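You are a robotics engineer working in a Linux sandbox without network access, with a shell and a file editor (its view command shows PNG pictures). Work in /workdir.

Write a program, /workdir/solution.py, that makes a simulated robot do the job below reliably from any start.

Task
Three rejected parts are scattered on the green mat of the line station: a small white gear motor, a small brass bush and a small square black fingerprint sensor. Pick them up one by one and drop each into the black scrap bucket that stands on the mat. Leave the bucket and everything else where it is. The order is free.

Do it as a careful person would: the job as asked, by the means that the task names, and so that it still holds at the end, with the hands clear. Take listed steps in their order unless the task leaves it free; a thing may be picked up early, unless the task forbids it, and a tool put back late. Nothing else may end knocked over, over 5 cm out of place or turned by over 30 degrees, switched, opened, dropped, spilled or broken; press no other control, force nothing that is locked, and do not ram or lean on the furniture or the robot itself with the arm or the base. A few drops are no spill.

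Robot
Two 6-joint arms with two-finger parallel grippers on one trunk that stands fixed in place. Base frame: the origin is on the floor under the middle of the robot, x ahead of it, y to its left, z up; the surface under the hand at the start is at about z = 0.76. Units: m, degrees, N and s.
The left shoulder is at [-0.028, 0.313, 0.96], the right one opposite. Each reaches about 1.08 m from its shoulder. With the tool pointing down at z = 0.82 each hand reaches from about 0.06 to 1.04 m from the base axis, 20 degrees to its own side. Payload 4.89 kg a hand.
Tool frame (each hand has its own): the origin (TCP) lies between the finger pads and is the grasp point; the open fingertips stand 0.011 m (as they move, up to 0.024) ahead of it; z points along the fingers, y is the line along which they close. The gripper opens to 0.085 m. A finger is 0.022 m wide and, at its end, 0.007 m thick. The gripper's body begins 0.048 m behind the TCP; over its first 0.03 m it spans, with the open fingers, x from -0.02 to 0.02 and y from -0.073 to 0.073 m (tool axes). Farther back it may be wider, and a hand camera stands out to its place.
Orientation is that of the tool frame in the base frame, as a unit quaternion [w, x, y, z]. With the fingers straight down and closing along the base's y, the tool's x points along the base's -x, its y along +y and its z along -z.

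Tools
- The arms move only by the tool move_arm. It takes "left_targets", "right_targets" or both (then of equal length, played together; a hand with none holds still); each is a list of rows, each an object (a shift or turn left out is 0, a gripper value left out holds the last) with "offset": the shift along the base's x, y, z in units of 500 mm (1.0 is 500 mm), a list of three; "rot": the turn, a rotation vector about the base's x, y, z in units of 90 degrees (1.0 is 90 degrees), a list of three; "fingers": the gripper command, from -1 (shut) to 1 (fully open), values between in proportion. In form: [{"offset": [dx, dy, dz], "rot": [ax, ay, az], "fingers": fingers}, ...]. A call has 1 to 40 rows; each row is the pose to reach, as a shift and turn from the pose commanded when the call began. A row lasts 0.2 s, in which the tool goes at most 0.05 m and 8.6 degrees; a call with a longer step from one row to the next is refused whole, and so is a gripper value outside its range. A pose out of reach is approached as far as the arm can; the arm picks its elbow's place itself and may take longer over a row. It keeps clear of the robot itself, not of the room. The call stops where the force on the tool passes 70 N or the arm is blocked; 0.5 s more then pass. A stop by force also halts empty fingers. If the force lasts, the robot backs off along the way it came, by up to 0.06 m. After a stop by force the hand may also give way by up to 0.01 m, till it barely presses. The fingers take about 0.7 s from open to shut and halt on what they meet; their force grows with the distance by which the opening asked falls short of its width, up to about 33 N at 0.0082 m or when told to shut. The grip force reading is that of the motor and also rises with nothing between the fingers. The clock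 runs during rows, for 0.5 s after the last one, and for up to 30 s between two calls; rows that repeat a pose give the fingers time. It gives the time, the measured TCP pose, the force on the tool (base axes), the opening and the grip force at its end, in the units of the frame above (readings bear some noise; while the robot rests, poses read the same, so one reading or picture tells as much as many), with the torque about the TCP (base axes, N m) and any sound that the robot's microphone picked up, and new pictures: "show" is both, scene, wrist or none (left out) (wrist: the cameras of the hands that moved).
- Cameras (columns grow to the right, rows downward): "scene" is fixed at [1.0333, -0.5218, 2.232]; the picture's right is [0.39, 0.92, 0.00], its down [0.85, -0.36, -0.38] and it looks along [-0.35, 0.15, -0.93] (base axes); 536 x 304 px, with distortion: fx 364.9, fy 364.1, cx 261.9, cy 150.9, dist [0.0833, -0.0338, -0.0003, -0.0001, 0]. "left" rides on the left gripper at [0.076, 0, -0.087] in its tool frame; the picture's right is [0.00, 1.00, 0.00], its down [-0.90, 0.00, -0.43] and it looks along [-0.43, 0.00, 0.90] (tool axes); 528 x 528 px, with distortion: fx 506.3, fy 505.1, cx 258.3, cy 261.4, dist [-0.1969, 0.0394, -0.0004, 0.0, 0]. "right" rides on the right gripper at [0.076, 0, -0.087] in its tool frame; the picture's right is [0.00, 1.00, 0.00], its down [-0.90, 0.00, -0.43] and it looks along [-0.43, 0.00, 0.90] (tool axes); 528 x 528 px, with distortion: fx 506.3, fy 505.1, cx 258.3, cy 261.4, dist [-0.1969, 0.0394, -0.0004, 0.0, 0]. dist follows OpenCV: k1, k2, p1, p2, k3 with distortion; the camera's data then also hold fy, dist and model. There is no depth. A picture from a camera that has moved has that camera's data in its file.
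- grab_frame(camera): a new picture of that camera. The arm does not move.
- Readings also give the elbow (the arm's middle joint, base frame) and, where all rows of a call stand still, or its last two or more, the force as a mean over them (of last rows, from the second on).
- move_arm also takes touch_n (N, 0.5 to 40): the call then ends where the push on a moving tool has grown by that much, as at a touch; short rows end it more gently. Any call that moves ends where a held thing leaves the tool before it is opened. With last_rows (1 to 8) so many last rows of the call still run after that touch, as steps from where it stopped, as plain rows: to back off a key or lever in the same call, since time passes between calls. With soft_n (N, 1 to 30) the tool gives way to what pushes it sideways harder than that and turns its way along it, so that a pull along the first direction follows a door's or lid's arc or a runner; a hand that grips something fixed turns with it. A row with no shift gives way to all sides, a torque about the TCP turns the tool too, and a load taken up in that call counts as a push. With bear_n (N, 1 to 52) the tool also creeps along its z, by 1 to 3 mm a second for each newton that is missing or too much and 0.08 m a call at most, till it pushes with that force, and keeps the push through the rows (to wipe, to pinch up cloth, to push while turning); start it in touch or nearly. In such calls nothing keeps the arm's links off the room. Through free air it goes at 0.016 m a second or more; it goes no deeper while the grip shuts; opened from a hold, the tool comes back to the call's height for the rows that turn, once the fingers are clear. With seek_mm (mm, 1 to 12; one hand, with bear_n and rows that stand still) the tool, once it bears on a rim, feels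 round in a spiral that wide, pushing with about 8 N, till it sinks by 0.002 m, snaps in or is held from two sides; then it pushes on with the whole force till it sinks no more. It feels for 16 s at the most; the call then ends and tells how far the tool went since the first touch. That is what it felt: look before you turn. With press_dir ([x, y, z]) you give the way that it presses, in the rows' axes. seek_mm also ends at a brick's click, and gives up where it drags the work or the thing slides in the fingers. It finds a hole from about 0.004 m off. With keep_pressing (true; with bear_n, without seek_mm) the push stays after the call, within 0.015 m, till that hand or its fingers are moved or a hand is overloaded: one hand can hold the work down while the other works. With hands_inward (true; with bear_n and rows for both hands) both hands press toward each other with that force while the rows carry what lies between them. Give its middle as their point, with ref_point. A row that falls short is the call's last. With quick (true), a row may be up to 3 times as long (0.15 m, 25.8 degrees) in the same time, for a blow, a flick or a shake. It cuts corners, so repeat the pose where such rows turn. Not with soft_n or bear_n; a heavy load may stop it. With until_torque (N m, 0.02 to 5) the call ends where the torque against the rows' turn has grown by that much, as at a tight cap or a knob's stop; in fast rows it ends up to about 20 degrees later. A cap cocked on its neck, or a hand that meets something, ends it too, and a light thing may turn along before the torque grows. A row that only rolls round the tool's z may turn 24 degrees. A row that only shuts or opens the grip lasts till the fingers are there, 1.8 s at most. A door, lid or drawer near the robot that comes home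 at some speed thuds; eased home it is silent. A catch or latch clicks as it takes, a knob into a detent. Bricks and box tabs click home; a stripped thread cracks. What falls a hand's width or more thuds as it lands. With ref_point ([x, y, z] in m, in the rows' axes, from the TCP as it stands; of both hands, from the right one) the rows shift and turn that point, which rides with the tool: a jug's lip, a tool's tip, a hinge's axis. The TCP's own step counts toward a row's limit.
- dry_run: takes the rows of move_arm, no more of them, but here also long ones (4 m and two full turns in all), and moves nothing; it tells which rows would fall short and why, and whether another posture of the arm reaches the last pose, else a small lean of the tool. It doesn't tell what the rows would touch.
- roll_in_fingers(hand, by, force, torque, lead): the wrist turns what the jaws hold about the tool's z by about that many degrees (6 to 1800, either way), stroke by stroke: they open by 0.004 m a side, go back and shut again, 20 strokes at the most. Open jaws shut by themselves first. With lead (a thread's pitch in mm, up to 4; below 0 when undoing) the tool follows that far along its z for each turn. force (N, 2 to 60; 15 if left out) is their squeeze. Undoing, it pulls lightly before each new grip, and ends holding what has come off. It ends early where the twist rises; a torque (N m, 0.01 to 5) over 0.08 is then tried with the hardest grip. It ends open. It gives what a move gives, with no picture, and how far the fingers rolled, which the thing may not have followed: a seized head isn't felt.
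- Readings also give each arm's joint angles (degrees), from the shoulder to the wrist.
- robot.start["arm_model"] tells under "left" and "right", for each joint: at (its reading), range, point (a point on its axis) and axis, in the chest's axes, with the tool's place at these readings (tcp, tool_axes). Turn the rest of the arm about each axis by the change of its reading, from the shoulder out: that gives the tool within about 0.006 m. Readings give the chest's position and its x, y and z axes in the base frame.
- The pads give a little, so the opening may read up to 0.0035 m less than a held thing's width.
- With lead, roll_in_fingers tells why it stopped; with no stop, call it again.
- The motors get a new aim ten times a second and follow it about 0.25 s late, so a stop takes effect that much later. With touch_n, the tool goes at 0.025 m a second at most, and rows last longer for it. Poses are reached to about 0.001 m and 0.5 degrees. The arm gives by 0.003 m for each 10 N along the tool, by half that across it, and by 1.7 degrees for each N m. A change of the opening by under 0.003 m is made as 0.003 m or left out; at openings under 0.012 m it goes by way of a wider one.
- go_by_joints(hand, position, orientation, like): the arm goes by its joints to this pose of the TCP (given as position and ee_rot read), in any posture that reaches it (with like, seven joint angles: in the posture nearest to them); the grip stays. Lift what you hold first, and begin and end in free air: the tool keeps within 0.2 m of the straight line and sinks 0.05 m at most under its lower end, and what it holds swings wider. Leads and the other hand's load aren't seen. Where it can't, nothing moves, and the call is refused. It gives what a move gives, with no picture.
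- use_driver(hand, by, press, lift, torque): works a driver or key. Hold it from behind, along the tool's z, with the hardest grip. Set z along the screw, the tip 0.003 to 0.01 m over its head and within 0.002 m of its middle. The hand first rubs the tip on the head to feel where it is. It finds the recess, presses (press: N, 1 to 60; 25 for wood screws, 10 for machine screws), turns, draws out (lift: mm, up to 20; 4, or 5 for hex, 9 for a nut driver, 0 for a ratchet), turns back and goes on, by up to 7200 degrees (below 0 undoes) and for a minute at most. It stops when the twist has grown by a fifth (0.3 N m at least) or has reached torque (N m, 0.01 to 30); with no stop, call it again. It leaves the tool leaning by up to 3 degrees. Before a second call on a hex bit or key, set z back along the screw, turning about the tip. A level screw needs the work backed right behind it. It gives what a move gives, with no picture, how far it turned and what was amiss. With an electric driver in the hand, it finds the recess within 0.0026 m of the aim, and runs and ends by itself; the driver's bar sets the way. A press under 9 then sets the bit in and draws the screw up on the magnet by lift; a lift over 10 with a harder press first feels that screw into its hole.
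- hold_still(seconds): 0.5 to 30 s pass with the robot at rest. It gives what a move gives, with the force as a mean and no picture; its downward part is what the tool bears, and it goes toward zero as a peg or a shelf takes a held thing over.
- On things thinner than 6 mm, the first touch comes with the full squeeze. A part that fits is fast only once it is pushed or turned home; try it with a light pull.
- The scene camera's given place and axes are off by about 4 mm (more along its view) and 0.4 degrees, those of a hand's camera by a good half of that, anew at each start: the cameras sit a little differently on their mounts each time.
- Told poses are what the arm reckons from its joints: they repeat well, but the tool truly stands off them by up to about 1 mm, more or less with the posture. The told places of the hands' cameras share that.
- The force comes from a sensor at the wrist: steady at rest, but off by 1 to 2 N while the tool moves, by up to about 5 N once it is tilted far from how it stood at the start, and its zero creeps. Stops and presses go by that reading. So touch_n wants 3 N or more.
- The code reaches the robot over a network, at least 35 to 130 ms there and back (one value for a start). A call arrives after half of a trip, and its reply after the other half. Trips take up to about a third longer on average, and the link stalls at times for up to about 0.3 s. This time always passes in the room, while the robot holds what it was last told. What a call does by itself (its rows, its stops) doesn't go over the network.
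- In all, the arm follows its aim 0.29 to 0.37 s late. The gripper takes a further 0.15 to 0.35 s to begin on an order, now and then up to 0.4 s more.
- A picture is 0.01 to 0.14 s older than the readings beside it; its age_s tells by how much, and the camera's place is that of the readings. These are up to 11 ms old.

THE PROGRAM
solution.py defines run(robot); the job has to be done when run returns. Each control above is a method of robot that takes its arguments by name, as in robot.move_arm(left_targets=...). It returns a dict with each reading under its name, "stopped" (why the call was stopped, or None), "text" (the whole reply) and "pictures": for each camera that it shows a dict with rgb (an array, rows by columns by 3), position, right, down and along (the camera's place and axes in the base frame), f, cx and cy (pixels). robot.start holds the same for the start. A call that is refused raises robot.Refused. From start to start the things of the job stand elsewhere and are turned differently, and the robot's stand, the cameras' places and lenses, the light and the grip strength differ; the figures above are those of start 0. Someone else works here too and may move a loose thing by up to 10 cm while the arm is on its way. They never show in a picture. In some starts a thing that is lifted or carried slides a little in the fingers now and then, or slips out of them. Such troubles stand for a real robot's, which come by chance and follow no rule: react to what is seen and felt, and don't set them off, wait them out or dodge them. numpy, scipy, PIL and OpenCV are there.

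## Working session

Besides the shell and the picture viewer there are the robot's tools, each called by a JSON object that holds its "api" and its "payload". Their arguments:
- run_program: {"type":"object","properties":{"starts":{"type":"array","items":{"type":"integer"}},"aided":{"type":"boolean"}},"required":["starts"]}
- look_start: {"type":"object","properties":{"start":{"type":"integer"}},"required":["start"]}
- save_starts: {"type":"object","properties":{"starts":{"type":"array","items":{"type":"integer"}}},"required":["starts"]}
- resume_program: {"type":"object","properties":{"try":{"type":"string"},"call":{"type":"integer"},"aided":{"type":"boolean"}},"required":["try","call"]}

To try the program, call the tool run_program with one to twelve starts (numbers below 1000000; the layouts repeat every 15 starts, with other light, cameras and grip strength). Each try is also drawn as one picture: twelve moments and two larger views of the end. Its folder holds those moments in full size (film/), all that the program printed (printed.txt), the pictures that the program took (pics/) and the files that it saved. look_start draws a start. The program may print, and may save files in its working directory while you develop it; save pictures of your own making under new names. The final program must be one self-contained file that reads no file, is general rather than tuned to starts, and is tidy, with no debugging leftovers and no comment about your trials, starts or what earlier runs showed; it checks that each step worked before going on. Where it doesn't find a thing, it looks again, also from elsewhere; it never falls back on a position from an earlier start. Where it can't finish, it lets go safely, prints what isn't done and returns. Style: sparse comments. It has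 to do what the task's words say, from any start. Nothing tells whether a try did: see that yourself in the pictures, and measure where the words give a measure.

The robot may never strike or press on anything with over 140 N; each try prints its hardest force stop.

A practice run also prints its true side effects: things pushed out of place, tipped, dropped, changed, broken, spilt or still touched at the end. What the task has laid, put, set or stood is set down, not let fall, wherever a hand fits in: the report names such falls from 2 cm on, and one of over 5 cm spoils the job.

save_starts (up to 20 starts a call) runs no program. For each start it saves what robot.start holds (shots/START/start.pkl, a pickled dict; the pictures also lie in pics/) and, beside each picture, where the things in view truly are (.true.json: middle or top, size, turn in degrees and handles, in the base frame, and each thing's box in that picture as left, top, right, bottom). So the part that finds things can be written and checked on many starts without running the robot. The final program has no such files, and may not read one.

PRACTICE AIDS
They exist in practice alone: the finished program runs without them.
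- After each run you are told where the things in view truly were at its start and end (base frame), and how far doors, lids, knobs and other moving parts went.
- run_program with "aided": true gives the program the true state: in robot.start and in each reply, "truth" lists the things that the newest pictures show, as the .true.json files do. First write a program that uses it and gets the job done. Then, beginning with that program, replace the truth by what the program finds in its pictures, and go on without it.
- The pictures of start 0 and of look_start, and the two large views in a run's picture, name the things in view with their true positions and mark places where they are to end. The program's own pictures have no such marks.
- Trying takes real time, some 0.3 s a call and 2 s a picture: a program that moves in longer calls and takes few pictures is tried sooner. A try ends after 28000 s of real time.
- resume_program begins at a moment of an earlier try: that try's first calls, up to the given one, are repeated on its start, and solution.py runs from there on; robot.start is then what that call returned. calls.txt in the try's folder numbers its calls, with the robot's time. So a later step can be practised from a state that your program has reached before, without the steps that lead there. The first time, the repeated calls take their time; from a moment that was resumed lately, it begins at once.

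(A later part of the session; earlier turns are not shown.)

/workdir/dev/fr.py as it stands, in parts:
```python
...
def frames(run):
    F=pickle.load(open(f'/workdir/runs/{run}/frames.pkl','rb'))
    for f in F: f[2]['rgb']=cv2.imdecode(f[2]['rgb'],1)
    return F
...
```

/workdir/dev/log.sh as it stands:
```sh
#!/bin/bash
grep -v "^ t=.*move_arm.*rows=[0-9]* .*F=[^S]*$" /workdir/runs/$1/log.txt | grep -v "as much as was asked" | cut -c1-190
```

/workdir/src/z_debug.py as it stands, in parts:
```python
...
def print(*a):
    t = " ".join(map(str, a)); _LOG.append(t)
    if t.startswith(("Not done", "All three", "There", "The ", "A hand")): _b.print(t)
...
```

```bash
cd /workdir && cat > dev/verify.py <<'E'
import sys,glob,pickle,numpy as np
for run in sorted(sum([glob.glob('runs/'+a) for a in sys.argv[1:]],[])):
    T=pickle.load(open(run+'/frames.pkl','rb'))[-1][3]; b=np.array(T['scrap bin']['centre'][:2])
    d=[(np.linalg.norm(T[n]['centre'][:2]-b),T[n]['centre'][2]) for n in ('gear motor','brass bush','fingerprint sensor')]
    print(run[5:],'OK ' if all(r<.095 and z<.82 for r,z in d) else 'BAD',np.round(d,3).tolist())
E
python3 dev/verify.py '016_*'; for r in 126 129 130; do echo == $r; bash dev/log.sh 016_start$r | grep -v "^look" | cut -c1-170; done
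```

```text
016_start120 OK  [[0.074, 0.796], [0.056, 0.775], [0.05, 0.77]]
016_start121 OK  [[0.067, 0.775], [0.041, 0.772], [0.073, 0.77]]
016_start122 OK  [[0.051, 0.779], [0.078, 0.772], [0.066, 0.77]]
016_start123 OK  [[0.054, 0.775], [0.039, 0.772], [0.008, 0.77]]
016_start124 OK  [[0.029, 0.78], [0.07, 0.775], [0.063, 0.77]]
016_start125 OK  [[0.071, 0.775], [0.023, 0.775], [0.032, 0.77]]
016_start126 OK  [[0.037, 0.775], [0.032, 0.772], [0.02, 0.77]]
016_start127 OK  [[0.051, 0.775], [0.012, 0.772], [0.072, 0.77]]
016_start128 OK  [[0.043, 0.775], [0.043, 0.772], [0.074, 0.776]]
016_start129 OK  [[0.012, 0.775], [0.082, 0.775], [0.081, 0.77]]
016_start130 OK  [[0.039, 0.775], [0.045, 0.772], [0.068, 0.776]]
016_start131 OK  [[0.057, 0.775], [0.072, 0.772], [0.02, 0.77]]
== 126
note() -> fingerprint sensor [ 0.355 -0.889] err [ 2. -1.] a0 c0; brass bush [ 0.382 -0.192] err [-2. -1.] a0 c14; gear motor [ 0.388 -0.102] err [-1. -2.] a86 c0
survey() -> [ 0.323 -0.006] 0.0 [ 0.613 -0.402] err [0. 1.]
plan(fingerprint sensor) -> right [ 0.355 -0.889  0.782] yaw -75 lean [0. 0.] w 0.021
note() -> 
plan(fingerprint sensor) -> right [ 0.355 -0.889  0.782] yaw -75 lean [0. 0.] w 0.021
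note() -> fingerprint sensor [ 0.353 -0.89 ] err [ 0. -2.] a0 c0
plan(fingerprint sensor) -> right [ 0.353 -0.89   0.782] yaw -75 lean [0. 0.] w 0.021
   TRUTH t=28.1 fingerprint sensor [0.353, -0.888, 0.766] -> [0.352, -0.887, 0.863] tilt 0
take() -> True
   TRUTH t=31.3 fingerprint sensor [0.352, -0.887, 0.863] -> [0.504, -0.964, 1.105] tilt 0
   TRUTH t=36.6 fingerprint sensor [0.504, -0.964, 1.105] -> [0.611, -0.4, 1.102] tilt 0
   TRUTH t=43.6 fingerprint sensor [0.611, -0.4, 1.102] -> [0.61, -0.4, 0.957] tilt 0
carry() -> True
   TEXT heard: thud
   TRUTH t=45.3 fingerprint sensor [0.61, -0.4, 0.957] -> [0.615, -0.398, 0.77] tilt 180
new_scrap() -> True 424
fetch(fingerprint sensor) -> True
plan(brass bush) -> right [ 0.382 -0.192  0.782] yaw 15 lean [0. 0.] w 0.021
note() -> 
plan(brass bush) -> right [ 0.382 -0.192  0.782] yaw 15 lean [0. 0.] w 0.021
note() -> brass bush [ 0.386 -0.191] err [2. 0.] a0 c56
plan(brass bush) -> right [ 0.386 -0.191  0.782] yaw 15 lean [0. 0.] w 0.021
   TRUTH t=68.8 brass bush [0.384, -0.191, 0.768] -> [0.384, -0.191, 0.863] tilt 0
take() -> True
 t=71.5 move_arm right rows=12 [0.4915, -0.1612, 1.1231] open=0.0 F=[-0.3, 0.3, 0.5] {'heard': 'thud'} STOP stopped in row 11 (right hand): the held thing left the tool; 
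   TEXT heard: thud
   TRUTH t=71.5 brass bush [0.384, -0.191, 0.863] -> [0.48, -0.165, 0.768] tilt 0
carry() -> False
The brass bush slipped out of the fingers.
fetch(brass bush) -> False
note() -> brass bush [ 0.482 -0.165] err [ 2. -0.] a0 c0; gear motor [ 0.39  -0.102] err [ 1. -2.] a88 c0
search(brass bush) -> True
plan(brass bush) -> right [ 0.482 -0.165  0.782] yaw 15 lean [0. 0.] w 0.021
note() -> brass bush [ 0.481 -0.165] err [1. 0.] a0 c0; gear motor [ 0.39 -0.1 ] err [1. 0.] a88 c0
plan(brass bush) -> right [ 0.481 -0.165  0.782] yaw 15 lean [0. 0.] w 0.021
note() -> brass bush [ 0.482 -0.164] err [2. 1.] a0 c0
plan(brass bush) -> right [ 0.482 -0.164  0.782] yaw 15 lean [0. 0.] w 0.021
   TRUTH t=94.9 brass bush [0.48, -0.165, 0.768] -> [0.48, -0.164, 0.864] tilt 0
take() -> True
   TRUTH t=98.0 brass bush [0.48, -0.164, 0.864] -> [0.48, -0.165, 1.106] tilt 0
   TRUTH t=101.2 brass bush [0.48, -0.165, 1.106] -> [0.608, -0.402, 1.107] tilt 0
   TRUTH t=108.1 brass bush [0.608, -0.402, 1.107] -> [0.608, -0.401, 0.962] tilt 0
carry() -> True
   TEXT heard: thud
   TRUTH t=110.0 brass bush [0.608, -0.401, 0.962] -> [0.603, -0.377, 0.772] tilt 180
   TRUTH t=110.0 fingerprint sensor [0.615, -0.398, 0.77] -> [0.618, -0.407, 0.77] tilt 180
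new_scrap() -> True 811
fetch(brass bush) -> True
plan(gear motor) -> right [ 0.391 -0.088  0.78 ] yaw 88 lean [0. 0.] w 0.032
note() -> gear motor [ 0.389 -0.1  ] err [0. 0.] a89 c0
plan(gear motor) -> right [ 0.389 -0.088  0.78 ] yaw 89 lean [0. 0.] w 0.032
note() -> gear motor [ 0.389 -0.099] err [0. 1.] a87 c0
plan(gear motor) -> right [ 0.39  -0.087  0.78 ] yaw 87 lean [0. 0.] w 0.032
 t=132.9 move_arm right rows=8 [0.3891, -0.0872, 0.8678] open=0.0 F=[0.0, 0.0, 0.1]  STOP stopped in row 6 (right hand): the held thing left the tool; the commanded pose 
   TRUTH t=132.9 gear motor [0.389, -0.1, 0.771] -> [0.395, -0.099, 0.771] tilt 0
take() -> False
fetch(gear motor) -> False
note() -> gear motor [ 0.397 -0.1  ] err [ 2. -1.] a86 c0
search(gear motor) -> True
plan(gear motor) -> right [ 0.398 -0.088  0.78 ] yaw -94 lean [0. 0.] w 0.032
note() -> gear motor [ 0.395 -0.1  ] err [ 0. -1.] a88 c0
plan(gear motor) -> right [ 0.396 -0.088  0.78 ] yaw -92 lean [0. 0.] w 0.032
note() -> gear motor [ 0.395 -0.1  ] err [ 0. -1.] a87 c0
plan(gear motor) -> right [ 0.396 -0.088  0.78 ] yaw -93 lean [0. 0.] w 0.032
   TRUTH t=162.2 gear motor [0.396, -0.099, 0.771] -> [0.395, -0.098, 0.866] tilt 0
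take() -> True
   TRUTH t=165.3 gear motor [0.395, -0.098, 0.866] -> [0.492, -0.046, 1.11] tilt 0
   TRUTH t=169.2 gear motor [0.492, -0.046, 1.11] -> [0.608, -0.412, 1.11] tilt 0
   TRUTH t=176.1 gear motor [0.608, -0.412, 1.11] -> [0.609, -0.411, 0.965] tilt 0
carry() -> True
   TEXT heard: thud
   TRUTH t=177.7 gear motor [0.609, -0.411, 0.965] -> [0.648, -0.39, 0.775] tilt 0
   TRUTH t=177.7 brass bush [0.603, -0.377, 0.772] -> [0.601, -0.373, 0.772] tilt 180
   TRUTH t=177.7 fingerprint sensor [0.618, -0.407, 0.77] -> [0.595, -0.395, 0.77] tilt 180
new_scrap() -> True 2510
fetch(gear motor) -> True
All three parts are in the scrap bucket.
== 129
note() -> gear motor [ 0.562 -0.28 ] err [-0. -1.] a-170 c0; fingerprint sensor [ 0.402 -0.916] err [-3.  0.] a0 c0; brass bush [ 0.59  -0.138] err [-1.  1.] a0 c0
survey() -> [0.371 0.048] 0.0 [ 0.667 -0.477] err [-4. -1.]
plan(fingerprint sensor) -> right [ 0.402 -0.916  0.782] yaw -75 lean [0. 0.] w 0.021
note() -> 
plan(fingerprint sensor) -> right [ 0.402 -0.916  0.782] yaw -75 lean [0. 0.] w 0.021
note() -> fingerprint sensor [ 0.404 -0.914] err [-1.  2.] a0 c0
plan(fingerprint sensor) -> right [ 0.404 -0.914  0.782] yaw -75 lean [0. 0.] w 0.021
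   TRUTH t=29.2 fingerprint sensor [0.405, -0.916, 0.766] -> [0.404, -0.915, 0.863] tilt 0
take() -> True
   TRUTH t=32.5 fingerprint sensor [0.404, -0.915, 0.863] -> [0.561, -0.981, 1.106] tilt 0
   TRUTH t=37.5 fingerprint sensor [0.561, -0.981, 1.106] -> [0.67, -0.477, 1.106] tilt 0
   TRUTH t=44.6 fingerprint sensor [0.67, -0.477, 1.106] -> [0.67, -0.477, 0.961] tilt 0
carry() -> True
   TEXT heard: thud
   TRUTH t=46.2 fingerprint sensor [0.67, -0.477, 0.961] -> [0.671, -0.476, 0.77] tilt 180
new_scrap() -> True 393
fetch(fingerprint sensor) -> True
plan(brass bush) -> right [ 0.59  -0.138  0.782] yaw 15 lean [0. 0.] w 0.021
note() -> gear motor [ 0.561 -0.279] err [-1.  0.] a-169 c0; brass bush [ 0.589 -0.14 ] err [-2. -1.] a0 c0
plan(brass bush) -> right [ 0.589 -0.14   0.782] yaw 15 lean [0. 0.] w 0.021
note() -> brass bush [ 0.589 -0.14 ] err [-2. -1.] a0 c0
plan(brass bush) -> right [ 0.589 -0.14   0.782] yaw 15 lean [0. 0.] w 0.021
   TRUTH t=71.0 brass bush [0.591, -0.14, 0.768] -> [0.59, -0.139, 0.865] tilt 0
take() -> True
 t=72.9 move_arm right rows=12 [0.5891, -0.1396, 1.0107] open=0.0 F=[-0.6, 0.7, 0.1] {'heard': 'thud'} STOP stopped in row 6 (right hand): the held thing left the tool; t
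   TEXT heard: thud
   TRUTH t=72.9 brass bush [0.59, -0.139, 0.865] -> [0.591, -0.139, 0.768] tilt 0
carry() -> False
The brass bush slipped out of the fingers.
fetch(brass bush) -> False
note() -> gear motor [ 0.561 -0.276] err [-1.  3.] a-170 c0; brass bush [ 0.59  -0.137] err [-1.  2.] a0 c0
search(brass bush) -> True
plan(brass bush) -> right [ 0.59  -0.137  0.782] yaw 15 lean [0. 0.] w 0.021
note() -> gear motor [ 0.561 -0.279] err [-1. -0.] a-169 c0; brass bush [ 0.589 -0.141] err [-2. -2.] a0 c0
plan(brass bush) -> right [ 0.589 -0.141  0.782] yaw 15 lean [0. 0.] w 0.021
note() -> brass bush [ 0.589 -0.141] err [-2. -2.] a0 c0
plan(brass bush) -> right [ 0.589 -0.141  0.782] yaw 15 lean [0. 0.] w 0.021
   TRUTH t=98.8 brass bush [0.591, -0.14, 0.768] -> [0.589, -0.141, 0.865] tilt 0
take() -> True
   TRUTH t=102.0 brass bush [0.589, -0.141, 0.865] -> [0.589, -0.141, 1.107] tilt 0
   TRUTH t=105.8 brass bush [0.589, -0.141, 1.107] -> [0.674, -0.473, 1.108] tilt 0
   TRUTH t=112.9 brass bush [0.674, -0.473, 1.108] -> [0.673, -0.474, 0.963] tilt 0
carry() -> True
   TEXT heard: thud
   TRUTH t=114.8 brass bush [0.673, -0.474, 0.963] -> [0.747, -0.444, 0.775] tilt 90
   TRUTH t=114.8 fingerprint sensor [0.671, -0.476, 0.77] -> [0.675, -0.483, 0.77] tilt 180
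new_scrap() -> True 549
fetch(brass bush) -> True
plan(gear motor) -> right [ 0.55  -0.281  0.78 ] yaw 11 lean [0. 0.] w 0.032
note() -> gear motor [ 0.561 -0.28 ] err [-1. -1.] a-169 c0
plan(gear motor) -> right [ 0.549 -0.282  0.78 ] yaw 11 lean [0. 0.] w 0.032
note() -> gear motor [ 0.561 -0.28 ] err [-1. -1.] a-169 c0
plan(gear motor) -> right [ 0.549 -0.282  0.78 ] yaw 11 lean [0. 0.] w 0.032
   TRUTH t=138.3 gear motor [0.562, -0.279, 0.771] -> [0.562, -0.279, 0.867] tilt 1
take() -> True
   TRUTH t=141.5 gear motor [0.562, -0.279, 0.867] -> [0.561, -0.279, 1.111] tilt 1
   TRUTH t=144.4 gear motor [0.561, -0.279, 1.111] -> [0.686, -0.472, 1.109] tilt 4
   TRUTH t=151.5 gear motor [0.686, -0.472, 1.109] -> [0.686, -0.471, 0.964] tilt 4
carry() -> True
   TEXT heard: thud
   TRUTH t=153.2 gear motor [0.686, -0.471, 0.964] -> [0.681, -0.469, 0.775] tilt 0
   TRUTH t=153.2 fingerprint sensor [0.675, -0.483, 0.77] -> [0.647, -0.552, 0.77] tilt 180
new_scrap() -> True 2206
fetch(gear motor) -> True
All three parts are in the scrap bucket.
== 130
note() -> gear motor [ 0.565 -0.349] err [0. 3.] a315 c0; fingerprint sensor [ 0.418 -0.723] err [-1.  2.] a0 c0; brass bush [ 0.716 -0.301] err [1. 3.] a0 c0
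survey() -> [0.321 0.05 ] 0.0 [ 0.755 -0.469] err [0. 2.]
plan(fingerprint sensor) -> right [ 0.418 -0.723  0.782] yaw -60 lean [0. 0.] w 0.021
note() -> fingerprint sensor [ 0.42  -0.723] err [1. 2.] a0 c0
plan(fingerprint sensor) -> right [ 0.42  -0.723  0.782] yaw -60 lean [0. 0.] w 0.021
note() -> fingerprint sensor [ 0.42  -0.724] err [1. 1.] a0 c0
plan(fingerprint sensor) -> right [ 0.42  -0.724  0.782] yaw -60 lean [0. 0.] w 0.021
   TRUTH t=28.7 fingerprint sensor [0.42, -0.725, 0.766] -> [0.42, -0.725, 0.862] tilt 1
take() -> True
   TRUTH t=31.9 fingerprint sensor [0.42, -0.725, 0.862] -> [0.469, -0.736, 1.105] tilt 1
   TRUTH t=36.0 fingerprint sensor [0.469, -0.736, 1.105] -> [0.755, -0.469, 1.102] tilt 0
   TRUTH t=43.1 fingerprint sensor [0.755, -0.469, 1.102] -> [0.755, -0.47, 0.959] tilt 0
carry() -> True
   TEXT heard: thud
   TRUTH t=44.6 fingerprint sensor [0.755, -0.47, 0.959] -> [0.811, -0.433, 0.776] tilt 90
new_scrap() -> True 58
fetch(fingerprint sensor) -> True
plan(brass bush) -> right [ 0.712 -0.299  0.784] yaw -30 lean [ -0. -16.] w 0.021
note() -> brass bush [ 0.715 -0.302] err [-0.  2.] a0 c0
plan(brass bush) -> right [ 0.712 -0.3    0.784] yaw -30 lean [  0. -16.] w 0.021
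note() -> brass bush [ 0.716 -0.303] err [1. 1.] a0 c0
plan(brass bush) -> right [ 0.713 -0.301  0.784] yaw -30 lean [  0. -16.] w 0.021
   TRUTH t=67.9 brass bush [0.716, -0.303, 0.768] -> [0.692, -0.289, 0.855] tilt 1
take() -> True
   TRUTH t=71.0 brass bush [0.692, -0.289, 0.855] -> [0.692, -0.29, 1.096] tilt 1
   TRUTH t=73.8 brass bush [0.692, -0.29, 1.096] -> [0.752, -0.467, 1.097] tilt 16
   TRUTH t=81.1 brass bush [0.751, -0.467, 1.097] -> [0.751, -0.467, 0.952] tilt 16
carry() -> True
   TEXT heard: thud
   TRUTH t=82.8 brass bush [0.751, -0.467, 0.952] -> [0.72, -0.451, 0.772] tilt 180
new_scrap() -> True 466
fetch(brass bush) -> True
plan(gear motor) -> right [ 0.573 -0.356  0.782] yaw -45 lean [ 0. -8.] w 0.032
note() -> gear motor [ 0.566 -0.35 ] err [1. 2.] a313 c0
plan(gear motor) -> right [ 0.573 -0.358  0.782] yaw -47 lean [-0. -8.] w 0.032
note() -> gear motor [ 0.566 -0.352] err [1. 0.] a312 c0
plan(gear motor) -> right [ 0.573 -0.36   0.782] yaw -48 lean [-0. -8.] w 0.032
 t=104.7 move_arm right rows=8 [0.5637, -0.3497, 0.8807] open=0.0 F=[-0.4, 0.6, -0.2]  STOP stopped in row 8 (right hand): the held thing left the tool; the commanded pos
   TRUTH t=104.7 gear motor [0.566, -0.352, 0.771] -> [0.583, -0.38, 0.776] tilt 90
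take() -> False
fetch(gear motor) -> False
note() -> gear motor [ 0.586 -0.38 ] err [3. 0.] a319 c0
search(gear motor) -> True
plan(gear motor) -> right [ 0.593 -0.385  0.782] yaw -41 lean [ -0. -16.] w 0.032
note() -> gear motor [ 0.589 -0.383] err [ 6. -3.] a320 c0
plan(gear motor) -> right [ 0.596 -0.389  0.782] yaw -40 lean [  0. -16.] w 0.032
   TRUTH t=127.8 gear motor [0.584, -0.379, 0.776] -> [0.564, -0.361, 0.867] tilt 90
take() -> True
   TRUTH t=130.9 gear motor [0.564, -0.361, 0.867] -> [0.562, -0.361, 1.112] tilt 90
   TRUTH t=133.6 gear motor [0.562, -0.361, 1.112] -> [0.742, -0.457, 1.116] tilt 90
   TRUTH t=140.7 gear motor [0.742, -0.457, 1.116] -> [0.741, -0.457, 0.972] tilt 90
carry() -> True
   TEXT heard: thud
   TRUTH t=142.4 gear motor [0.741, -0.457, 0.972] -> [0.777, -0.438, 0.775] tilt 0
   TRUTH t=142.4 brass bush [0.72, -0.451, 0.772] -> [0.716, -0.45, 0.772] tilt 180
new_scrap() -> True 2113
fetch(gear motor) -> True
All three parts are in the scrap bucket.
```

```bash
cd /workdir && cat build.sh && wc -l src/*.py && cat src/a_vision.py
```

```text
#!/bin/bash
cd /workdir; cat src/a_vision.py src/b_plan.py src/c_job.py > solution.py
[ -n "$2" ] && cat src/y_$2.py >> solution.py
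[ "$1" = dbg ] && cat src/z_debug.py >> solution.py
python3 -c "import ast;ast.parse(open('solution.py').read())" && wc -l solution.py
  257 src/a_vision.py
  302 src/b_plan.py
  329 src/c_job.py
   33 src/y_probe.py
   35 src/y_side.py
   28 src/y_stress.py
   65 src/z_debug.py
 1049 total
"""Put the gear motor, the brass bush and the fingerprint sensor into the scrap bucket."""
from collections import namedtuple

import cv2
import numpy as np
from scipy.spatial.distance import cdist
from scipy.spatial.transform import Rotation

MOTOR, BUSH, SENSOR = "gear motor", "brass bush", "fingerprint sensor"
LENGTH = {SENSOR: 0.022, BUSH: 0.021, MOTOR: 0.064}

MAT_Z = 0.76
MAT_DEPTH, MAT_WIDTH = 0.58, 1.10
WALL_HEIGHT, WALL_THICKNESS = 0.072, 0.015
TRAY_HEIGHT = 0.076
RIM_Z, RIM_RADIUS, FOOT_RADIUS = MAT_Z + 0.27, 0.121, 0.098
PART_Z = MAT_Z + 0.011

Part = namedtuple("Part", "name xy angle clutter distance")


# ---------------------------------------------------------------- seeing

def turn(angle):
    c, s = np.cos(angle), np.sin(angle)
    return np.array([[c, -s], [s, c]])


def grid(x0, x1, y0, y1, step):
    return np.stack(np.meshgrid(np.arange(x0, x1, step), np.arange(y0, y1, step), indexing="ij"), -1)


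def disk(radius):
    k = np.arange(-int(radius), int(radius) + 1)
    return (np.hypot(k[:, None], k) <= radius).astype(np.uint8)


class View:
    """One picture, its colours balanced on the mat, that can be sampled at points of the room."""

    def __init__(self, reply, camera):
        self.picture = picture = reply["pictures"][camera]
        self.position = np.array(picture["position"], float)
        self.axes = np.array([picture[k] for k in ("right", "down", "along")], float)
        rgb = cv2.GaussianBlur(picture["rgb"].astype(np.float32), (0, 0), 0.7)
        r, g, b = cv2.split(rgb)
        matlike = (g > 1.25 * r) & (g < 2.2 * r) & (g > 1.08 * b) & (g > 60)
        usual = np.array([0.61, 1.0, 0.79])
        mat = np.median(rgb[matlike], axis=0) if matlike.sum() > 2000 else 130 * usual
        gains = np.clip(usual * mat[1] / mat, 0.88, 1.14) / mat[1]
        self.rgb = np.minimum(rgb * gains, 255 * gains.min()).astype(np.float32)
        if camera != "scene":
            # The open fingers cover the lower corners.
            down, across = (np.indices(g.shape) - [[[picture["cy"]]], [[picture["cx"]]]]) / picture["f"]
            self.rgb[(down > 0.13) & (np.abs(across) > 0.29)] = np.nan

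    def pixels(self, xy, z):
        p = self.picture
        c = (np.dstack([xy, np.full(xy.shape[:2], z)]) - self.position) @ self.axes.T
        depth = np.maximum(c[..., 2], 1e-3)
        x, y = c[..., 0] / depth, c[..., 1] / depth
        r2 = x * x + y * y
        k1, k2, p1, p2, k3 = p.get("dist", np.zeros(5))
        gain = 1 + r2 * (k1 + r2 * (k2 + r2 * k3))
        u = (x * gain + 2 * p1 * x * y + p2 * (r2 + 2 * x * x)) * p["f"] + p["cx"]
        v = (y * gain + p1 * (r2 + 2 * y * y) + 2 * p2 * x * y) * p.get("fy", p["f"]) + p["cy"]
        return [np.where(r2 < 1.2, a, -9).astype(np.float32) for a in (u, v)]

    def sample(self, xy, z):
        return Colours(cv2.remap(self.rgb, *self.pixels(xy, z), cv2.INTER_LINEAR,
                                 borderMode=cv2.BORDER_CONSTANT, borderValue=(np.nan,) * 3))


class Colours:
    def __init__(self, rgb):
        r, g, b = cv2.split(rgb)
        self.seen = ~np.isnan(g)
        self.level = g
        self.tint = (g - r) / (g + 0.1)
        self.green = (g - r > 0.17 * g + 0.02) & (g > b) & ((g > 0.36) | (g > 2.2 * r + 0.1))
        self.blue = (b > 1.3 * g + 0.03) & (b > 1.7 * r)
        self.dark = (np.maximum(g, b) < 0.42) & ~self.green & ~self.blue
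        self.grey = (np.abs(self.tint) < 0.13) & (np.abs(b - r) < 0.2 * g + 0.04)
        self.brass = (r - b > 0.3 * r + 0.05) & (r > 0.85 * g) & (r < 1.7 * g)
        self.cream = (g > 0.9) & (r > 0.96 * b) & ~self.green


class Bench:
    """The mat's frame: origin at its front left corner, u to the back, v to the left."""

    def __init__(self, origin, angle):
        self.origin, self.angle = np.asarray(origin, float), angle

    def local(self, xy):
        return (xy - self.origin) @ turn(self.angle)

    def world(self, uv):
        return np.asarray(uv) @ turn(self.angle).T + self.origin

    def inset(self, xy):
        u, v = np.moveaxis(self.local(xy), -1, 0)
        return np.minimum(np.minimum(u, MAT_DEPTH - u), np.minimum(-v, v + MAT_WIDTH))


def green_edge(views, cells, z):
    """The row of cells at which green begins, and the number of columns that show it."""
    rise = np.zeros(len(cells))
    for view in views:
        colours = view.sample(cells, z)
        sign = np.where(colours.seen, 2.0 * colours.green - 1, np.nan)
        for k in range(1, 7):
            rise[6:-6] += np.nansum(sign[5 + k:len(cells) - 7 + k] - sign[6 - k:-6 - k], axis=1) / 12
    return int(rise.argmax()), rise.max()


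def find_bench(views):
    cells = grid(0.15, 0.55, -0.9, -0.05, 0.002)[:, ::5]
    fits = [(*green_edge(views, cells @ turn(a).T, MAT_Z), a) for a in np.radians(np.arange(-8, 8.1, 0.5))]
    row, front_votes, angle = max(fits, key=lambda fit: fit[1])
    front = cells[row, 0, 0] - 0.001
    cells = grid(front + 0.08, front + 0.5, -0.2, 0.25, 0.002)[::5, ::-1].swapaxes(0, 1)
    row, side_votes = green_edge(views, cells @ turn(angle).T, MAT_Z + WALL_HEIGHT)
    if front_votes < 25 or side_votes < 15:
        return None
    return Bench(turn(angle) @ [front, cells[row, 0, 1] + 0.001 - WALL_THICKNESS], angle)


def find_tray(views, bench):
    """Centre, half sizes and angle of the blue parts tray."""
    cells = bench.world(grid(0, MAT_DEPTH, -MAT_WIDTH, 0, 0.003))
    votes = np.zeros(cells.shape[:2], np.uint8)
    for view in views:
        votes |= view.sample(cells, MAT_Z).blue & view.sample(cells, MAT_Z + TRAY_HEIGHT).blue
    count, labels, stats, _ = cv2.connectedComponentsWithStats(cv2.morphologyEx(votes, cv2.MORPH_OPEN, disk(2)))
    if count < 2 or stats[1:, cv2.CC_STAT_AREA].max() < 300:
        return None
    points = cells[labels == 1 + stats[1:, cv2.CC_STAT_AREA].argmax()]
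    centre, size, angle = cv2.minAreaRect(points.astype(np.float32) * 1000)
    return np.array(centre) / 1000, np.array(size) / 2000, np.radians(angle)


def find_bucket(views, bench, near=None):
    """The place at which the bucket's foot and rim best fit the black patch in all views."""
    step, pad, band = 0.003, RIM_RADIUS, 0.012
    cells = bench.world(grid(-pad, MAT_DEPTH + pad, -MAT_WIDTH - pad, pad, step))
    reach = np.arange(-46, 47) * step
    radius = np.hypot(reach[:, None], reach)
    filled, edged = np.zeros((2, *cells.shape[:2]), np.float32)
    weights = [min(1, 0.6 / (view.position[2] - MAT_Z)) ** 2 for view in views]
    for z, size in ((MAT_Z, FOOT_RADIUS), (RIM_Z - 0.004, RIM_RADIUS)):
        inside = (radius < size - 0.004) / np.sum(radius < size - 0.004)
        edge = np.sign(size - radius) * np.clip(1 - np.abs(radius - size) / band, 0, None)
        edge = np.where(edge > 0, edge / edge[edge > 0].sum(), edge / -edge[edge < 0].sum())
        colours = [view.sample(cells, z) for view in views]
        black = sum(w * c.dark for w, c in zip(weights, colours)).astype(np.float32)
        clear = sum(w * (c.green | c.blue) for w, c in zip(weights, colours)).astype(np.float32)
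        filled += cv2.filter2D(black - 2 * clear, -1, inside) / 2
        edged -= cv2.filter2D(clear, -1, edge)
    possible = bench.inset(cells) > 0.04
    if near is not None:
        possible &= np.linalg.norm(cells - near, axis=-1) < 0.15
    score = np.where(possible, filled + 2 * edged, -np.inf)
    best = np.unravel_index(score.argmax(), score.shape)
    return cells[best] if filled[best] > 0.5 and edged[best] > 0.25 else None


def measure(points):
    """Middle, direction of the broader end, length and width of a blob."""
    centroid = points.mean(0)
    axis = np.linalg.eigh(np.cov(points.T))[1][:, 1]
    angle = np.arctan2(axis[1], axis[0])
    local = (points - centroid) @ turn(angle)
    shift = (local[:, 0].min() + local[:, 0].max()) / 2
    return centroid + shift * axis, angle + np.pi * (shift > 0), *np.ptp(local, axis=0)


def identify(cells, blob, colours, slope):
    """Name, middle and direction of the part that the blob shows, or None.

    A slanted view draws the part out by its height times the slope.
    """
    points = cells[blob]
    step = np.linalg.norm(cells[1, 0] - cells[0, 0])
    along, across = np.ptp(points @ turn(np.arctan2(slope[1], slope[0])), axis=0)
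    if 0.009 < across < 0.030 and 0.009 < along < 0.030 + 0.016 * np.linalg.norm(slope):
        roundness = len(points) / (np.pi * cv2.minEnclosingCircle((points / step).astype(np.float32))[1] ** 2)
        brass, grey = colours.brass[blob].mean(), colours.grey[blob].mean()
        if brass > 0.08 and brass > grey - 0.65 and roundness > 0.5:
            return BUSH, points.mean(0) + 0.004 * slope, 0.0
        chrome = brass < 0.03 and grey > 0.55 and colours.level[blob].max() > 0.85
        if chrome and roundness > 0.62 and len(points) * step ** 2 < 6.5e-4:
            return SENSOR, points.mean(0) + 0.001 * slope, 0.0
    elif colours.cream[blob].sum() * step ** 2 > 5e-4:
        shift = np.round(0.007 * slope / step).astype(int)
        footprint = cells[np.roll(blob, shift, (0, 1)) & np.roll(blob, -shift, (0, 1))]
        if len(footprint) * step ** 2 > 6e-4:
            xy, angle, length, width = measure(footprint)
            if 0.052 < length < 0.082 and 0.016 < width < 0.048:
                return MOTOR, xy, angle
    return None


def solid(mask, step):
    """The mask with small holes filled and thin lines removed."""
    mask = cv2.morphologyEx(mask.astype(np.uint8), cv2.MORPH_CLOSE, disk(0.002 / step))
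    for outline in cv2.findContours(mask, cv2.RETR_LIST, cv2.CHAIN_APPROX_SIMPLE)[0]:
        if 0 < cv2.contourArea(outline, True) * step ** 2 < 0.001:
            cv2.drawContours(mask, [outline], 0, 1, -1)
    return cv2.morphologyEx(mask, cv2.MORPH_OPEN, disk(0.0035 / step))


def find_parts(view, bench):
    """The parts that lie on the mat in this view."""
    eye, height = view.position[:2], view.position[2] - PART_Z
    step = np.clip(height / 500, 0.0005, 0.001)
    reach = max(1.25 * height, 0.3)
    u, v = bench.local(eye)
    cells = grid(max(u - reach, -0.02), min(u + reach, MAT_DEPTH + 0.02),
                 max(v - reach, -MAT_WIDTH - 0.02), min(v + reach, 0.02), step)
    if not cells.size:
        return []
    cells = bench.world(cells)
    colours = view.sample(cells, PART_Z)
    inset = bench.inset(eye + (cells - eye) * (1 + (PART_Z - MAT_Z) / height))
    untinted = (inset > 0.002) & (colours.tint < 0.11)
    things = solid((inset > 0.002) & ~colours.green & ~colours.blue, step)
    # The second mask frees a part whose outline runs into the bucket, the cloth, a shadow or a glare.
    bright = solid(untinted & ((colours.level > 0.5) | colours.brass), step)
    clutter = solid(untinted & (inset > 0.012), step) > 0
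    parts, pad = [], int(0.01 / step)
    for mask in (things, bright):
        count, labels, stats, _ = cv2.connectedComponentsWithStats(mask)
        for i in range(1, count):
            left, top, w, h, area = stats[i]
            if not 1.1e-4 < area * step ** 2 < 4.5e-3:
                continue
            if min(left, top, mask.shape[1] - left - w, mask.shape[0] - top - h) < pad:
                continue
            blob = labels == i
            halo = cv2.dilate(blob.astype(np.uint8), disk(0.006 / step)).astype(bool)
            if not np.percentile(colours.tint[halo & ~blob], 75) > max(np.median(colours.tint[blob]), 0) + 0.13:
                continue
            offset = cells[blob].mean(0) - eye
            found = identify(cells, blob, colours, offset / height)
            if found and all(np.linalg.norm(found[1] - p.xy) > LENGTH[p.name] / 2 + 0.005 for p in parts):
                others = cells[::4, ::4][(clutter & ~halo)[::4, ::4]]
                others = others[np.linalg.norm(others - found[1], axis=1) < 0.07]
                parts.append(Part(*found, others, np.hypot(height, np.linalg.norm(offset))))
    return parts


def bucket_contents(view, bucket):
    """Points of the bucket's floor on which something shines."""
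    cells = bucket + grid(-0.1, 0.1, -0.1, 0.1, 0.001)
    level = np.nan_to_num(view.sample(cells, PART_Z).level)
    inside = np.linalg.norm(cells - bucket, axis=-1) < 0.1
    return cells[inside & (level > 2 * np.median(level[inside]) + 0.1)]
```

```bash
cd /workdir && cat src/b_plan.py
```

```text
# ---------------------------------------------------------------- planning
# A pose is [x, y, z, lean about x, lean about y, yaw]; all zero angles mean fingers straight down.

Grasp = namedtuple("Grasp", "arm top hover low width opening")

FULL_OPENING = 0.085
TRAVEL_Z = RIM_Z + 0.095
HOVER = 0.10
BLOCKED = 50.0
UP = np.array([0.0, 0.0, 1.0])
CAMERA = np.array([0.076, 0.0, -0.087])


def wrap(angle):
    return (angle + np.pi) % (2 * np.pi) - np.pi


def tool_axes(pose):
    pose = np.asarray(pose)
    lean = Rotation.from_rotvec(pose[..., 3:6] * [1, 1, 0])
    yaw = Rotation.from_rotvec(pose[..., 3:6] * UP)
    return (lean * yaw).as_matrix() * [-1, 1, -1]


def make_pose(xy, z, yaw, pitch=0.0, roll=0.0):
    """With a positive pitch the fingers point the way the camera looks."""
    return np.array([*xy, z, *(turn(yaw) @ [roll, -pitch]), yaw])


def shifted(pose, shift):
    return np.concatenate([pose[:3] + shift, pose[3:]])


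def backed(pose, distance):
    return shifted(pose, -distance * tool_axes(pose)[:, 2])


def raised(pose):
    return shifted(pose, max(0.0, TRAVEL_Z - pose[2]) * UP)


def steps_between(a, b, shift, degrees):
    angle = np.hypot(np.linalg.norm(b[3:5] - a[3:5]), b[5] - a[5])
    return max(np.linalg.norm(b[:3] - a[:3]) / shift, np.degrees(angle) / degrees)


def along(*poses, shift=0.04):
    legs = [np.linspace(a, b, 2 + int(steps_between(a, b, shift, 20))) for a, b in zip(poses, poses[1:])]
    return np.concatenate(legs)


def fingertip(opening):
    """How far the fingertips stand ahead of the TCP; they swing forward as they shut."""
    return np.sqrt(0.0575 ** 2 - (opening / 2 - 0.0057) ** 2) - 0.033


def tip_depth(pose, opening):
    """How far the lowest corner of a fingertip lies under the TCP."""
    x, y, z = np.abs(tool_axes(pose)[2])
    return 0.010 * x + (opening / 2 + 0.007) * y + fingertip(opening) * z


def gripper_spheres(opening):
    """Rows of x, y, z and radius in the tool frame."""
    half, tip = opening / 2, fingertip(opening)
    finger = [(x, half + 0.006, tip - back, 0.007) for x in (-0.005, 0.005) for back in (0.007, 0.018, 0.03)]
    knuckle = np.linspace((half + 0.023, tip - 0.051), (0.058, -0.08), 4)
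    finger += [(x, y, z, 0.011) for x in (-0.008, 0.008) for y, z in knuckle] + [(0, 0.02, -0.07, 0.023)]
    camera = [(0.08, 0, -0.1, 0.022), (0.05, 0, -0.115, 0.012), (-0.044, 0, -0.093, 0.023), (-0.044, 0, -0.115, 0.023)]
    return np.vstack([finger, np.array(finger) * [1, -1, 1, 1], camera, (0, 0, -0.115, 0.043)])


class Arm:
    UPPER, FORE, OFFSET, HAND = 0.425, 0.392, 0.134, 0.242

    def __init__(self, side, start):
        self.side, self.sign = side, 1 if side == "left" else -1
        self.base = np.add(start["chest position"], start["arm_model"][side]["point"][0])

    def heading(self, xy):
        """The direction in which the arm stretches to have its wrist over xy."""
        d = xy - self.base[:2]
        aside = np.arcsin(np.minimum(self.OFFSET / np.linalg.norm(d, axis=-1), 1))
        return np.arctan2(d[..., 1], d[..., 0]) + self.sign * aside

    def shape(self, poses, opening):
        """Spheres round the gripper, the wrist and the two long links, and whether all poses are in reach."""
        axes, tcp = tool_axes(poses), poses[:, :3]
        tool = axes[:, :, 2]
        wrist = tcp - self.HAND * tool
        heading = self.heading(wrist[:, :2])
        out = np.stack([np.cos(heading), np.sin(heading), 0 * heading], -1)
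        left = np.cross(UP, out)
        link = np.cross(tool, left)
        bend = np.linalg.norm(link, axis=1)
        link /= bend[:, None]
        knee = wrist - 0.1 * link
        cuff = knee + self.sign * 0.127 * left
        far, high = np.sum((cuff - self.base) * out, 1), cuff[:, 2] - self.base[2]
        span = np.hypot(far, high)
        fold = np.clip((self.UPPER ** 2 + span ** 2 - self.FORE ** 2) / (2 * self.UPPER * span), -1, 1)
        rise = np.arctan2(high, far) + np.arccos(fold)
        elbow = self.base + self.UPPER * (np.cos(rise)[:, None] * out + np.sin(rise)[:, None] * UP)
        inward = -self.sign * 0.138 * left
        twist = np.sum(-axes[:, :, 0] * link, 1)
        reachable = np.all((span > 0.17) & (span < 0.803) & (rise < 2.45) & (bend > 0.5) & (twist > -0.96)
                           & (np.abs(poses[:, 5] - heading) < 2.8))

        def rod(a, b, count, radius):
            centres = np.linspace(a, b, count, axis=1)
            return np.dstack([centres, np.full(centres.shape[:2], radius)])

        local = gripper_spheres(opening)
        centres = tcp[:, None] + local[:, :3] @ axes.swapaxes(1, 2)
        gripper = np.dstack([centres, np.broadcast_to(local[:, 3], centres.shape[:2])])
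        joints = np.hstack([rod(tcp - 0.14 * tool, wrist - 0.02 * tool, 6, 0.044),
                            rod(wrist, knee - 0.02 * link, 5, 0.045),
                            rod(knee, cuff + self.sign * 0.02 * left, 6, 0.049),
                            rod(knee - 0.04 * UP, cuff - 0.04 * UP, 5, 0.046)])
        links = np.hstack([rod(cuff, elbow, 12, 0.046), rod(elbow, elbow + inward, 3, 0.065),
                           rod(elbow + inward, self.base + inward, 9, 0.062)])
        return gripper, joints, links, reachable

    def bulk(self, pose):
        spheres = np.hstack(self.shape(pose[None], FULL_OPENING)[:3])[0]
        return spheres[spheres[:, 3] > 0.02]


def sphere_gap(a, b):
    a, b = a.reshape(-1, 4), b.reshape(-1, 4)
    return np.min(cdist(a[:, :3], b[:, :3]) - a[:, 3:] - b[:, 3])


class Room:
    """What the arms have to keep clear of."""

    WALL_TOP = MAT_Z + WALL_HEIGHT
    # Boxes in the bench's frame: three walls, two posts, the rail with its sheets and the lamp.
    FURNITURE = np.array([
        [(0.02, 0.0, 0), (1, 0.02, WALL_TOP)],
        [(0.02, -MAT_WIDTH - 0.02, 0), (1, -MAT_WIDTH, WALL_TOP)],
        [(MAT_DEPTH, -MAT_WIDTH, 0), (1, 0, WALL_TOP)],
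        [(MAT_DEPTH - 0.005, -0.05, 0), (1, 0.02, 2)],
        [(MAT_DEPTH - 0.005, -MAT_WIDTH - 0.02, 0), (1, -MAT_WIDTH + 0.05, 2)],
        [(MAT_DEPTH - 0.025, -MAT_WIDTH, 1.2), (1, 0, 2)],
        [(0.15, -MAT_WIDTH, 1.6), (1, 0, 2)]])
    LAMP_CORD = np.linspace((0.35, -0.62, 1.6, 0.02), (0.56, -0.85, 1.17, 0.02), 12)

    def __init__(self, bench, tray, bucket):
        self.bench, self.tray, self.bucket = bench, tray, bucket

    def bucket_gap(self, spheres):
        radial = np.linalg.norm(spheres[..., :2] - self.bucket, axis=-1)
        z = np.clip(spheres[..., 2], MAT_Z, RIM_Z)
        wall = np.interp(z, [MAT_Z, RIM_Z - 0.08, RIM_Z], [FOOT_RADIUS - 0.005, RIM_RADIUS - 0.007, RIM_RADIUS - 0.005])
        sideways = np.maximum(np.abs(radial - wall) - 0.012, 0)
        return np.min(np.hypot(sideways, spheres[..., 2] - z) - spheres[..., 3])

    def furniture_gap(self, spheres):
        local = np.column_stack([self.bench.local(spheres[:, :2]), spheres[:, 2:]])
        points = local[:, None, :3]
        beyond = points - np.clip(points, self.FURNITURE[:, 0], self.FURNITURE[:, 1])
        return min(np.min(np.linalg.norm(beyond, axis=-1) - local[:, 3:]), sphere_gap(local, self.LAMP_CORD))

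    def from_tray(self, xy):
        """The distance from the tray's wall, negative inside."""
        if self.tray is None:
            return np.inf
        centre, half, angle = self.tray
        beyond = np.abs((xy - centre) @ turn(angle)) - half
        return np.linalg.norm(np.maximum(beyond, 0), axis=-1) + np.minimum(beyond.max(-1), 0)

    def tray_gap(self, spheres):
        above = np.maximum(spheres[:, 2] - MAT_Z - TRAY_HEIGHT, 0)
        return np.min(np.hypot(self.from_tray(spheres[:, :2]), above) - spheres[:, 3])

    def fall_cost(self, xy):
        """A part that fell here might bounce off the open front of the bench or land in the tray."""
        return 8 * max(0, 0.17 - self.bench.local(xy)[0]) + 12 * np.clip(0.06 - self.from_tray(xy), 0, 0.06)

    def risk(self, arm, poses, opening, other, clutter=()):
        """Zero for a roomy path, more for a tight one, over BLOCKED for one that touches or is out of reach."""
        gripper, joints, links, reachable = arm.shape(poses, opening)
        if not reachable:
            return np.inf
        hand = np.hstack([gripper, joints])
        spheres = np.hstack([hand, links]).reshape(-1, 4)
        own = np.linalg.norm(hand[:, :, None, :3] - links[:, None, -9:, :3], axis=-1) - hand[..., 3:] - 0.062
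        bulky = spheres[spheres[:, 3] > 0.02]
        gaps = [(self.bucket_gap(spheres), 0.03), (self.furniture_gap(spheres), 0.018), (self.tray_gap(spheres), 0.028),
                (own.min(), 0.03), (sphere_gap(bulky, other) - 0.01, 0.04),
                (np.min(bulky[:, 2] - bulky[:, 3]) - MAT_Z - 0.005, 0.02)]
        low = spheres[spheres[:, 2] - spheres[:, 3] < MAT_Z + 0.024]
        if len(clutter) and len(low):
            gaps.append((np.min(cdist(low[:, :2], clutter) - low[:, 3:]), 0.01))
        return sum(BLOCKED * (gap < 0) + 3 * max(0, 1 - gap / wanted) ** 2 for gap, wanted in gaps)


def cheapest(options, risk, limit=BLOCKED):
    """Of (cost, option) pairs, the option with the least sum of cost and risk under the limit, and that sum."""
    best, least = None, limit
    for cost, option in sorted(options, key=lambda pair: pair[0]):
        if cost >= least:
            break
        total = cost + risk(option)
        if total < least:
            best, least = option, total
    return best, least


def holds_of(part):
    """Cost, yaw, place and width of each way to set the jaws on the part."""
    if part.name != MOTOR:
        return [(3.0 * abs(off), yaw, part.xy + turn(yaw) @ [0.007 * off, 0], 0.021)
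                for yaw in np.radians(np.arange(0, 360, 15)) for off in (0, 1, -1)]
    # The jaws pull the gearbox straight if they meet it askew.
    gearbox = part.xy + turn(part.angle) @ [0.012, 0]
    across = [(abs(skew) / 12, part.angle + np.radians(side + skew), gearbox, 0.032 + abs(skew) / 4000)
              for side in (0, 180) for skew in (0, 16, -16, 32, -32)]
    return across + [(0.8, part.angle + np.radians(side), part.xy, LENGTH[MOTOR]) for side in (90, 270)]


def grasp_options(arm, part):
    """Ways to hold the part, each with a cost that prefers an upright hand."""
    heading = arm.heading(part.xy)
    # Rolls are given by how far they lift one fingertip off the mat.
    rolls = {0: 0.0, 0.0035: 0.6, -0.0035: 0.6, 0.007: 2.0, -0.007: 2.0}
    if part.name != MOTOR:
        rolls = {0: 0.0, 0.003: 1.5, -0.003: 1.5}
    for hold_cost, yaw, xy, width in holds_of(part):
        twist = wrap(yaw - heading)
        for rise, roll_cost in rolls.items():
            for pitch in (0, 8, -8, 16, -16, 24, -24, 32, -32, 40, -40, 50, -50):
                cost = hold_cost + roll_cost + (pitch / 28) ** 2 + abs(pitch) / 80 + 0.15 * abs(twist)
                yield cost, (arm, make_pose(xy, MAT_Z, heading + twist, np.radians(pitch), rise / width), width)


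def make_grasp(arm, spot, width):
    """The poses that bring the fingertips down to the mat at that spot, their lowest corners beside it."""
    opening = min(width + 0.022, FULL_OPENING)
    axes = tool_axes(spot)
    low = shifted(backed(spot, fingertip(opening)), axes[:, 0] * axes[2, 0] * 0.0095)
    low[2] = MAT_Z + tip_depth(spot, opening)
    return Grasp(arm, None, backed(low, HOVER), low, width, opening)


def plan_lift(room, arm, pose, other, limit=BLOCKED):
    """The pose above the bucket's rim to which the hand rises most safely from this one."""
    angles = arm.heading(pose[:2]) + np.radians(np.arange(0, 360, 45))
    asides = [(0, 0)] + [turn(angle) @ [reach, 0] for reach in (0.05, 0.11, 0.17) for angle in angles]
    options = [(4 * np.linalg.norm(aside) + room.fall_cost(pose[:2] + aside), raised(shifted(pose, [*aside, 0])))
               for aside in asides]
    return cheapest(options, lambda top: room.risk(arm, along(pose, top, shift=0.03)[1:], FULL_OPENING, other), limit)


def plan_drop(room, arm, pose, other):
    """A pose with the fingers in the bucket's mouth, turned as little as may be from this pose."""
    heading = arm.heading(room.bucket)
    options = []
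    for lean in (0, 15, 30, 45):
        for short in (0.0, 0.03):
            for depth in (0.05, 0.02, -0.01):
                for yaw in (pose[5], heading, heading - 1.5, heading + 1.5):
                    drop = make_pose(room.bucket - turn(heading) @ [short, 0], RIM_Z - depth, heading, np.radians(lean))
                    drop[5] = yaw
                    options.append((lean / 30 + 20 * short + 12 * (0.05 - depth) + 0.2 * abs(yaw - pose[5]), drop))
    return cheapest(options, lambda drop: room.risk(arm, along(pose, raised(drop), drop), FULL_OPENING, other))


def plan_grasp(room, part, others, bias):
    """The safest grasp from which the same arm also reaches the bucket."""
    def risk(option):
        grasp = make_grasp(*option)
        arm, other = grasp.arm, others[grasp.arm]
        total = room.risk(arm, along(grasp.low, grasp.hover, shift=0.02), grasp.opening, other, part.clutter)
        if total < BLOCKED:
            total += plan_lift(room, arm, grasp.hover, other)[1]
            eye = grasp.hover[:3] + tool_axes(grasp.hover) @ CAMERA
            sight = np.linspace((*eye, 0.008), (*part.xy, PART_Z, 0.008), 12)[:-1]
            total += 3.0 * (min(room.bucket_gap(sight), room.furniture_gap(sight), room.tray_gap(sight)) < 0)
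            total += 2.0 * max(0, np.linalg.norm(eye[:2] - part.xy) / (eye[2] - PART_Z) - 0.8)
        return total

    options = []
    for arm in others:
        carry = make_pose(arm.base[:2] + [0.45, -0.25 * arm.sign], TRAVEL_Z, arm.heading(room.bucket))
        drop_cost = plan_drop(room, arm, carry, others[arm])[1]
        options += [(cost + drop_cost + bias(*option[:2]), option) for cost, option in grasp_options(arm, part)]
    best = cheapest(options, risk)[0]
    if best is None:
        return None
    grasp = make_grasp(*best)
    return grasp._replace(top=plan_lift(room, grasp.arm, grasp.hover, others[grasp.arm])[0])


def rest_pose(arm):
    """Out of the other arm's way, with the camera on the bench."""
    if arm.side == "left":
        return make_pose((0.38, 0.20), 1.2, np.radians(-65), np.radians(25))
    return make_pose((0.33, -0.82), 1.2, np.radians(45), np.radians(20))
```

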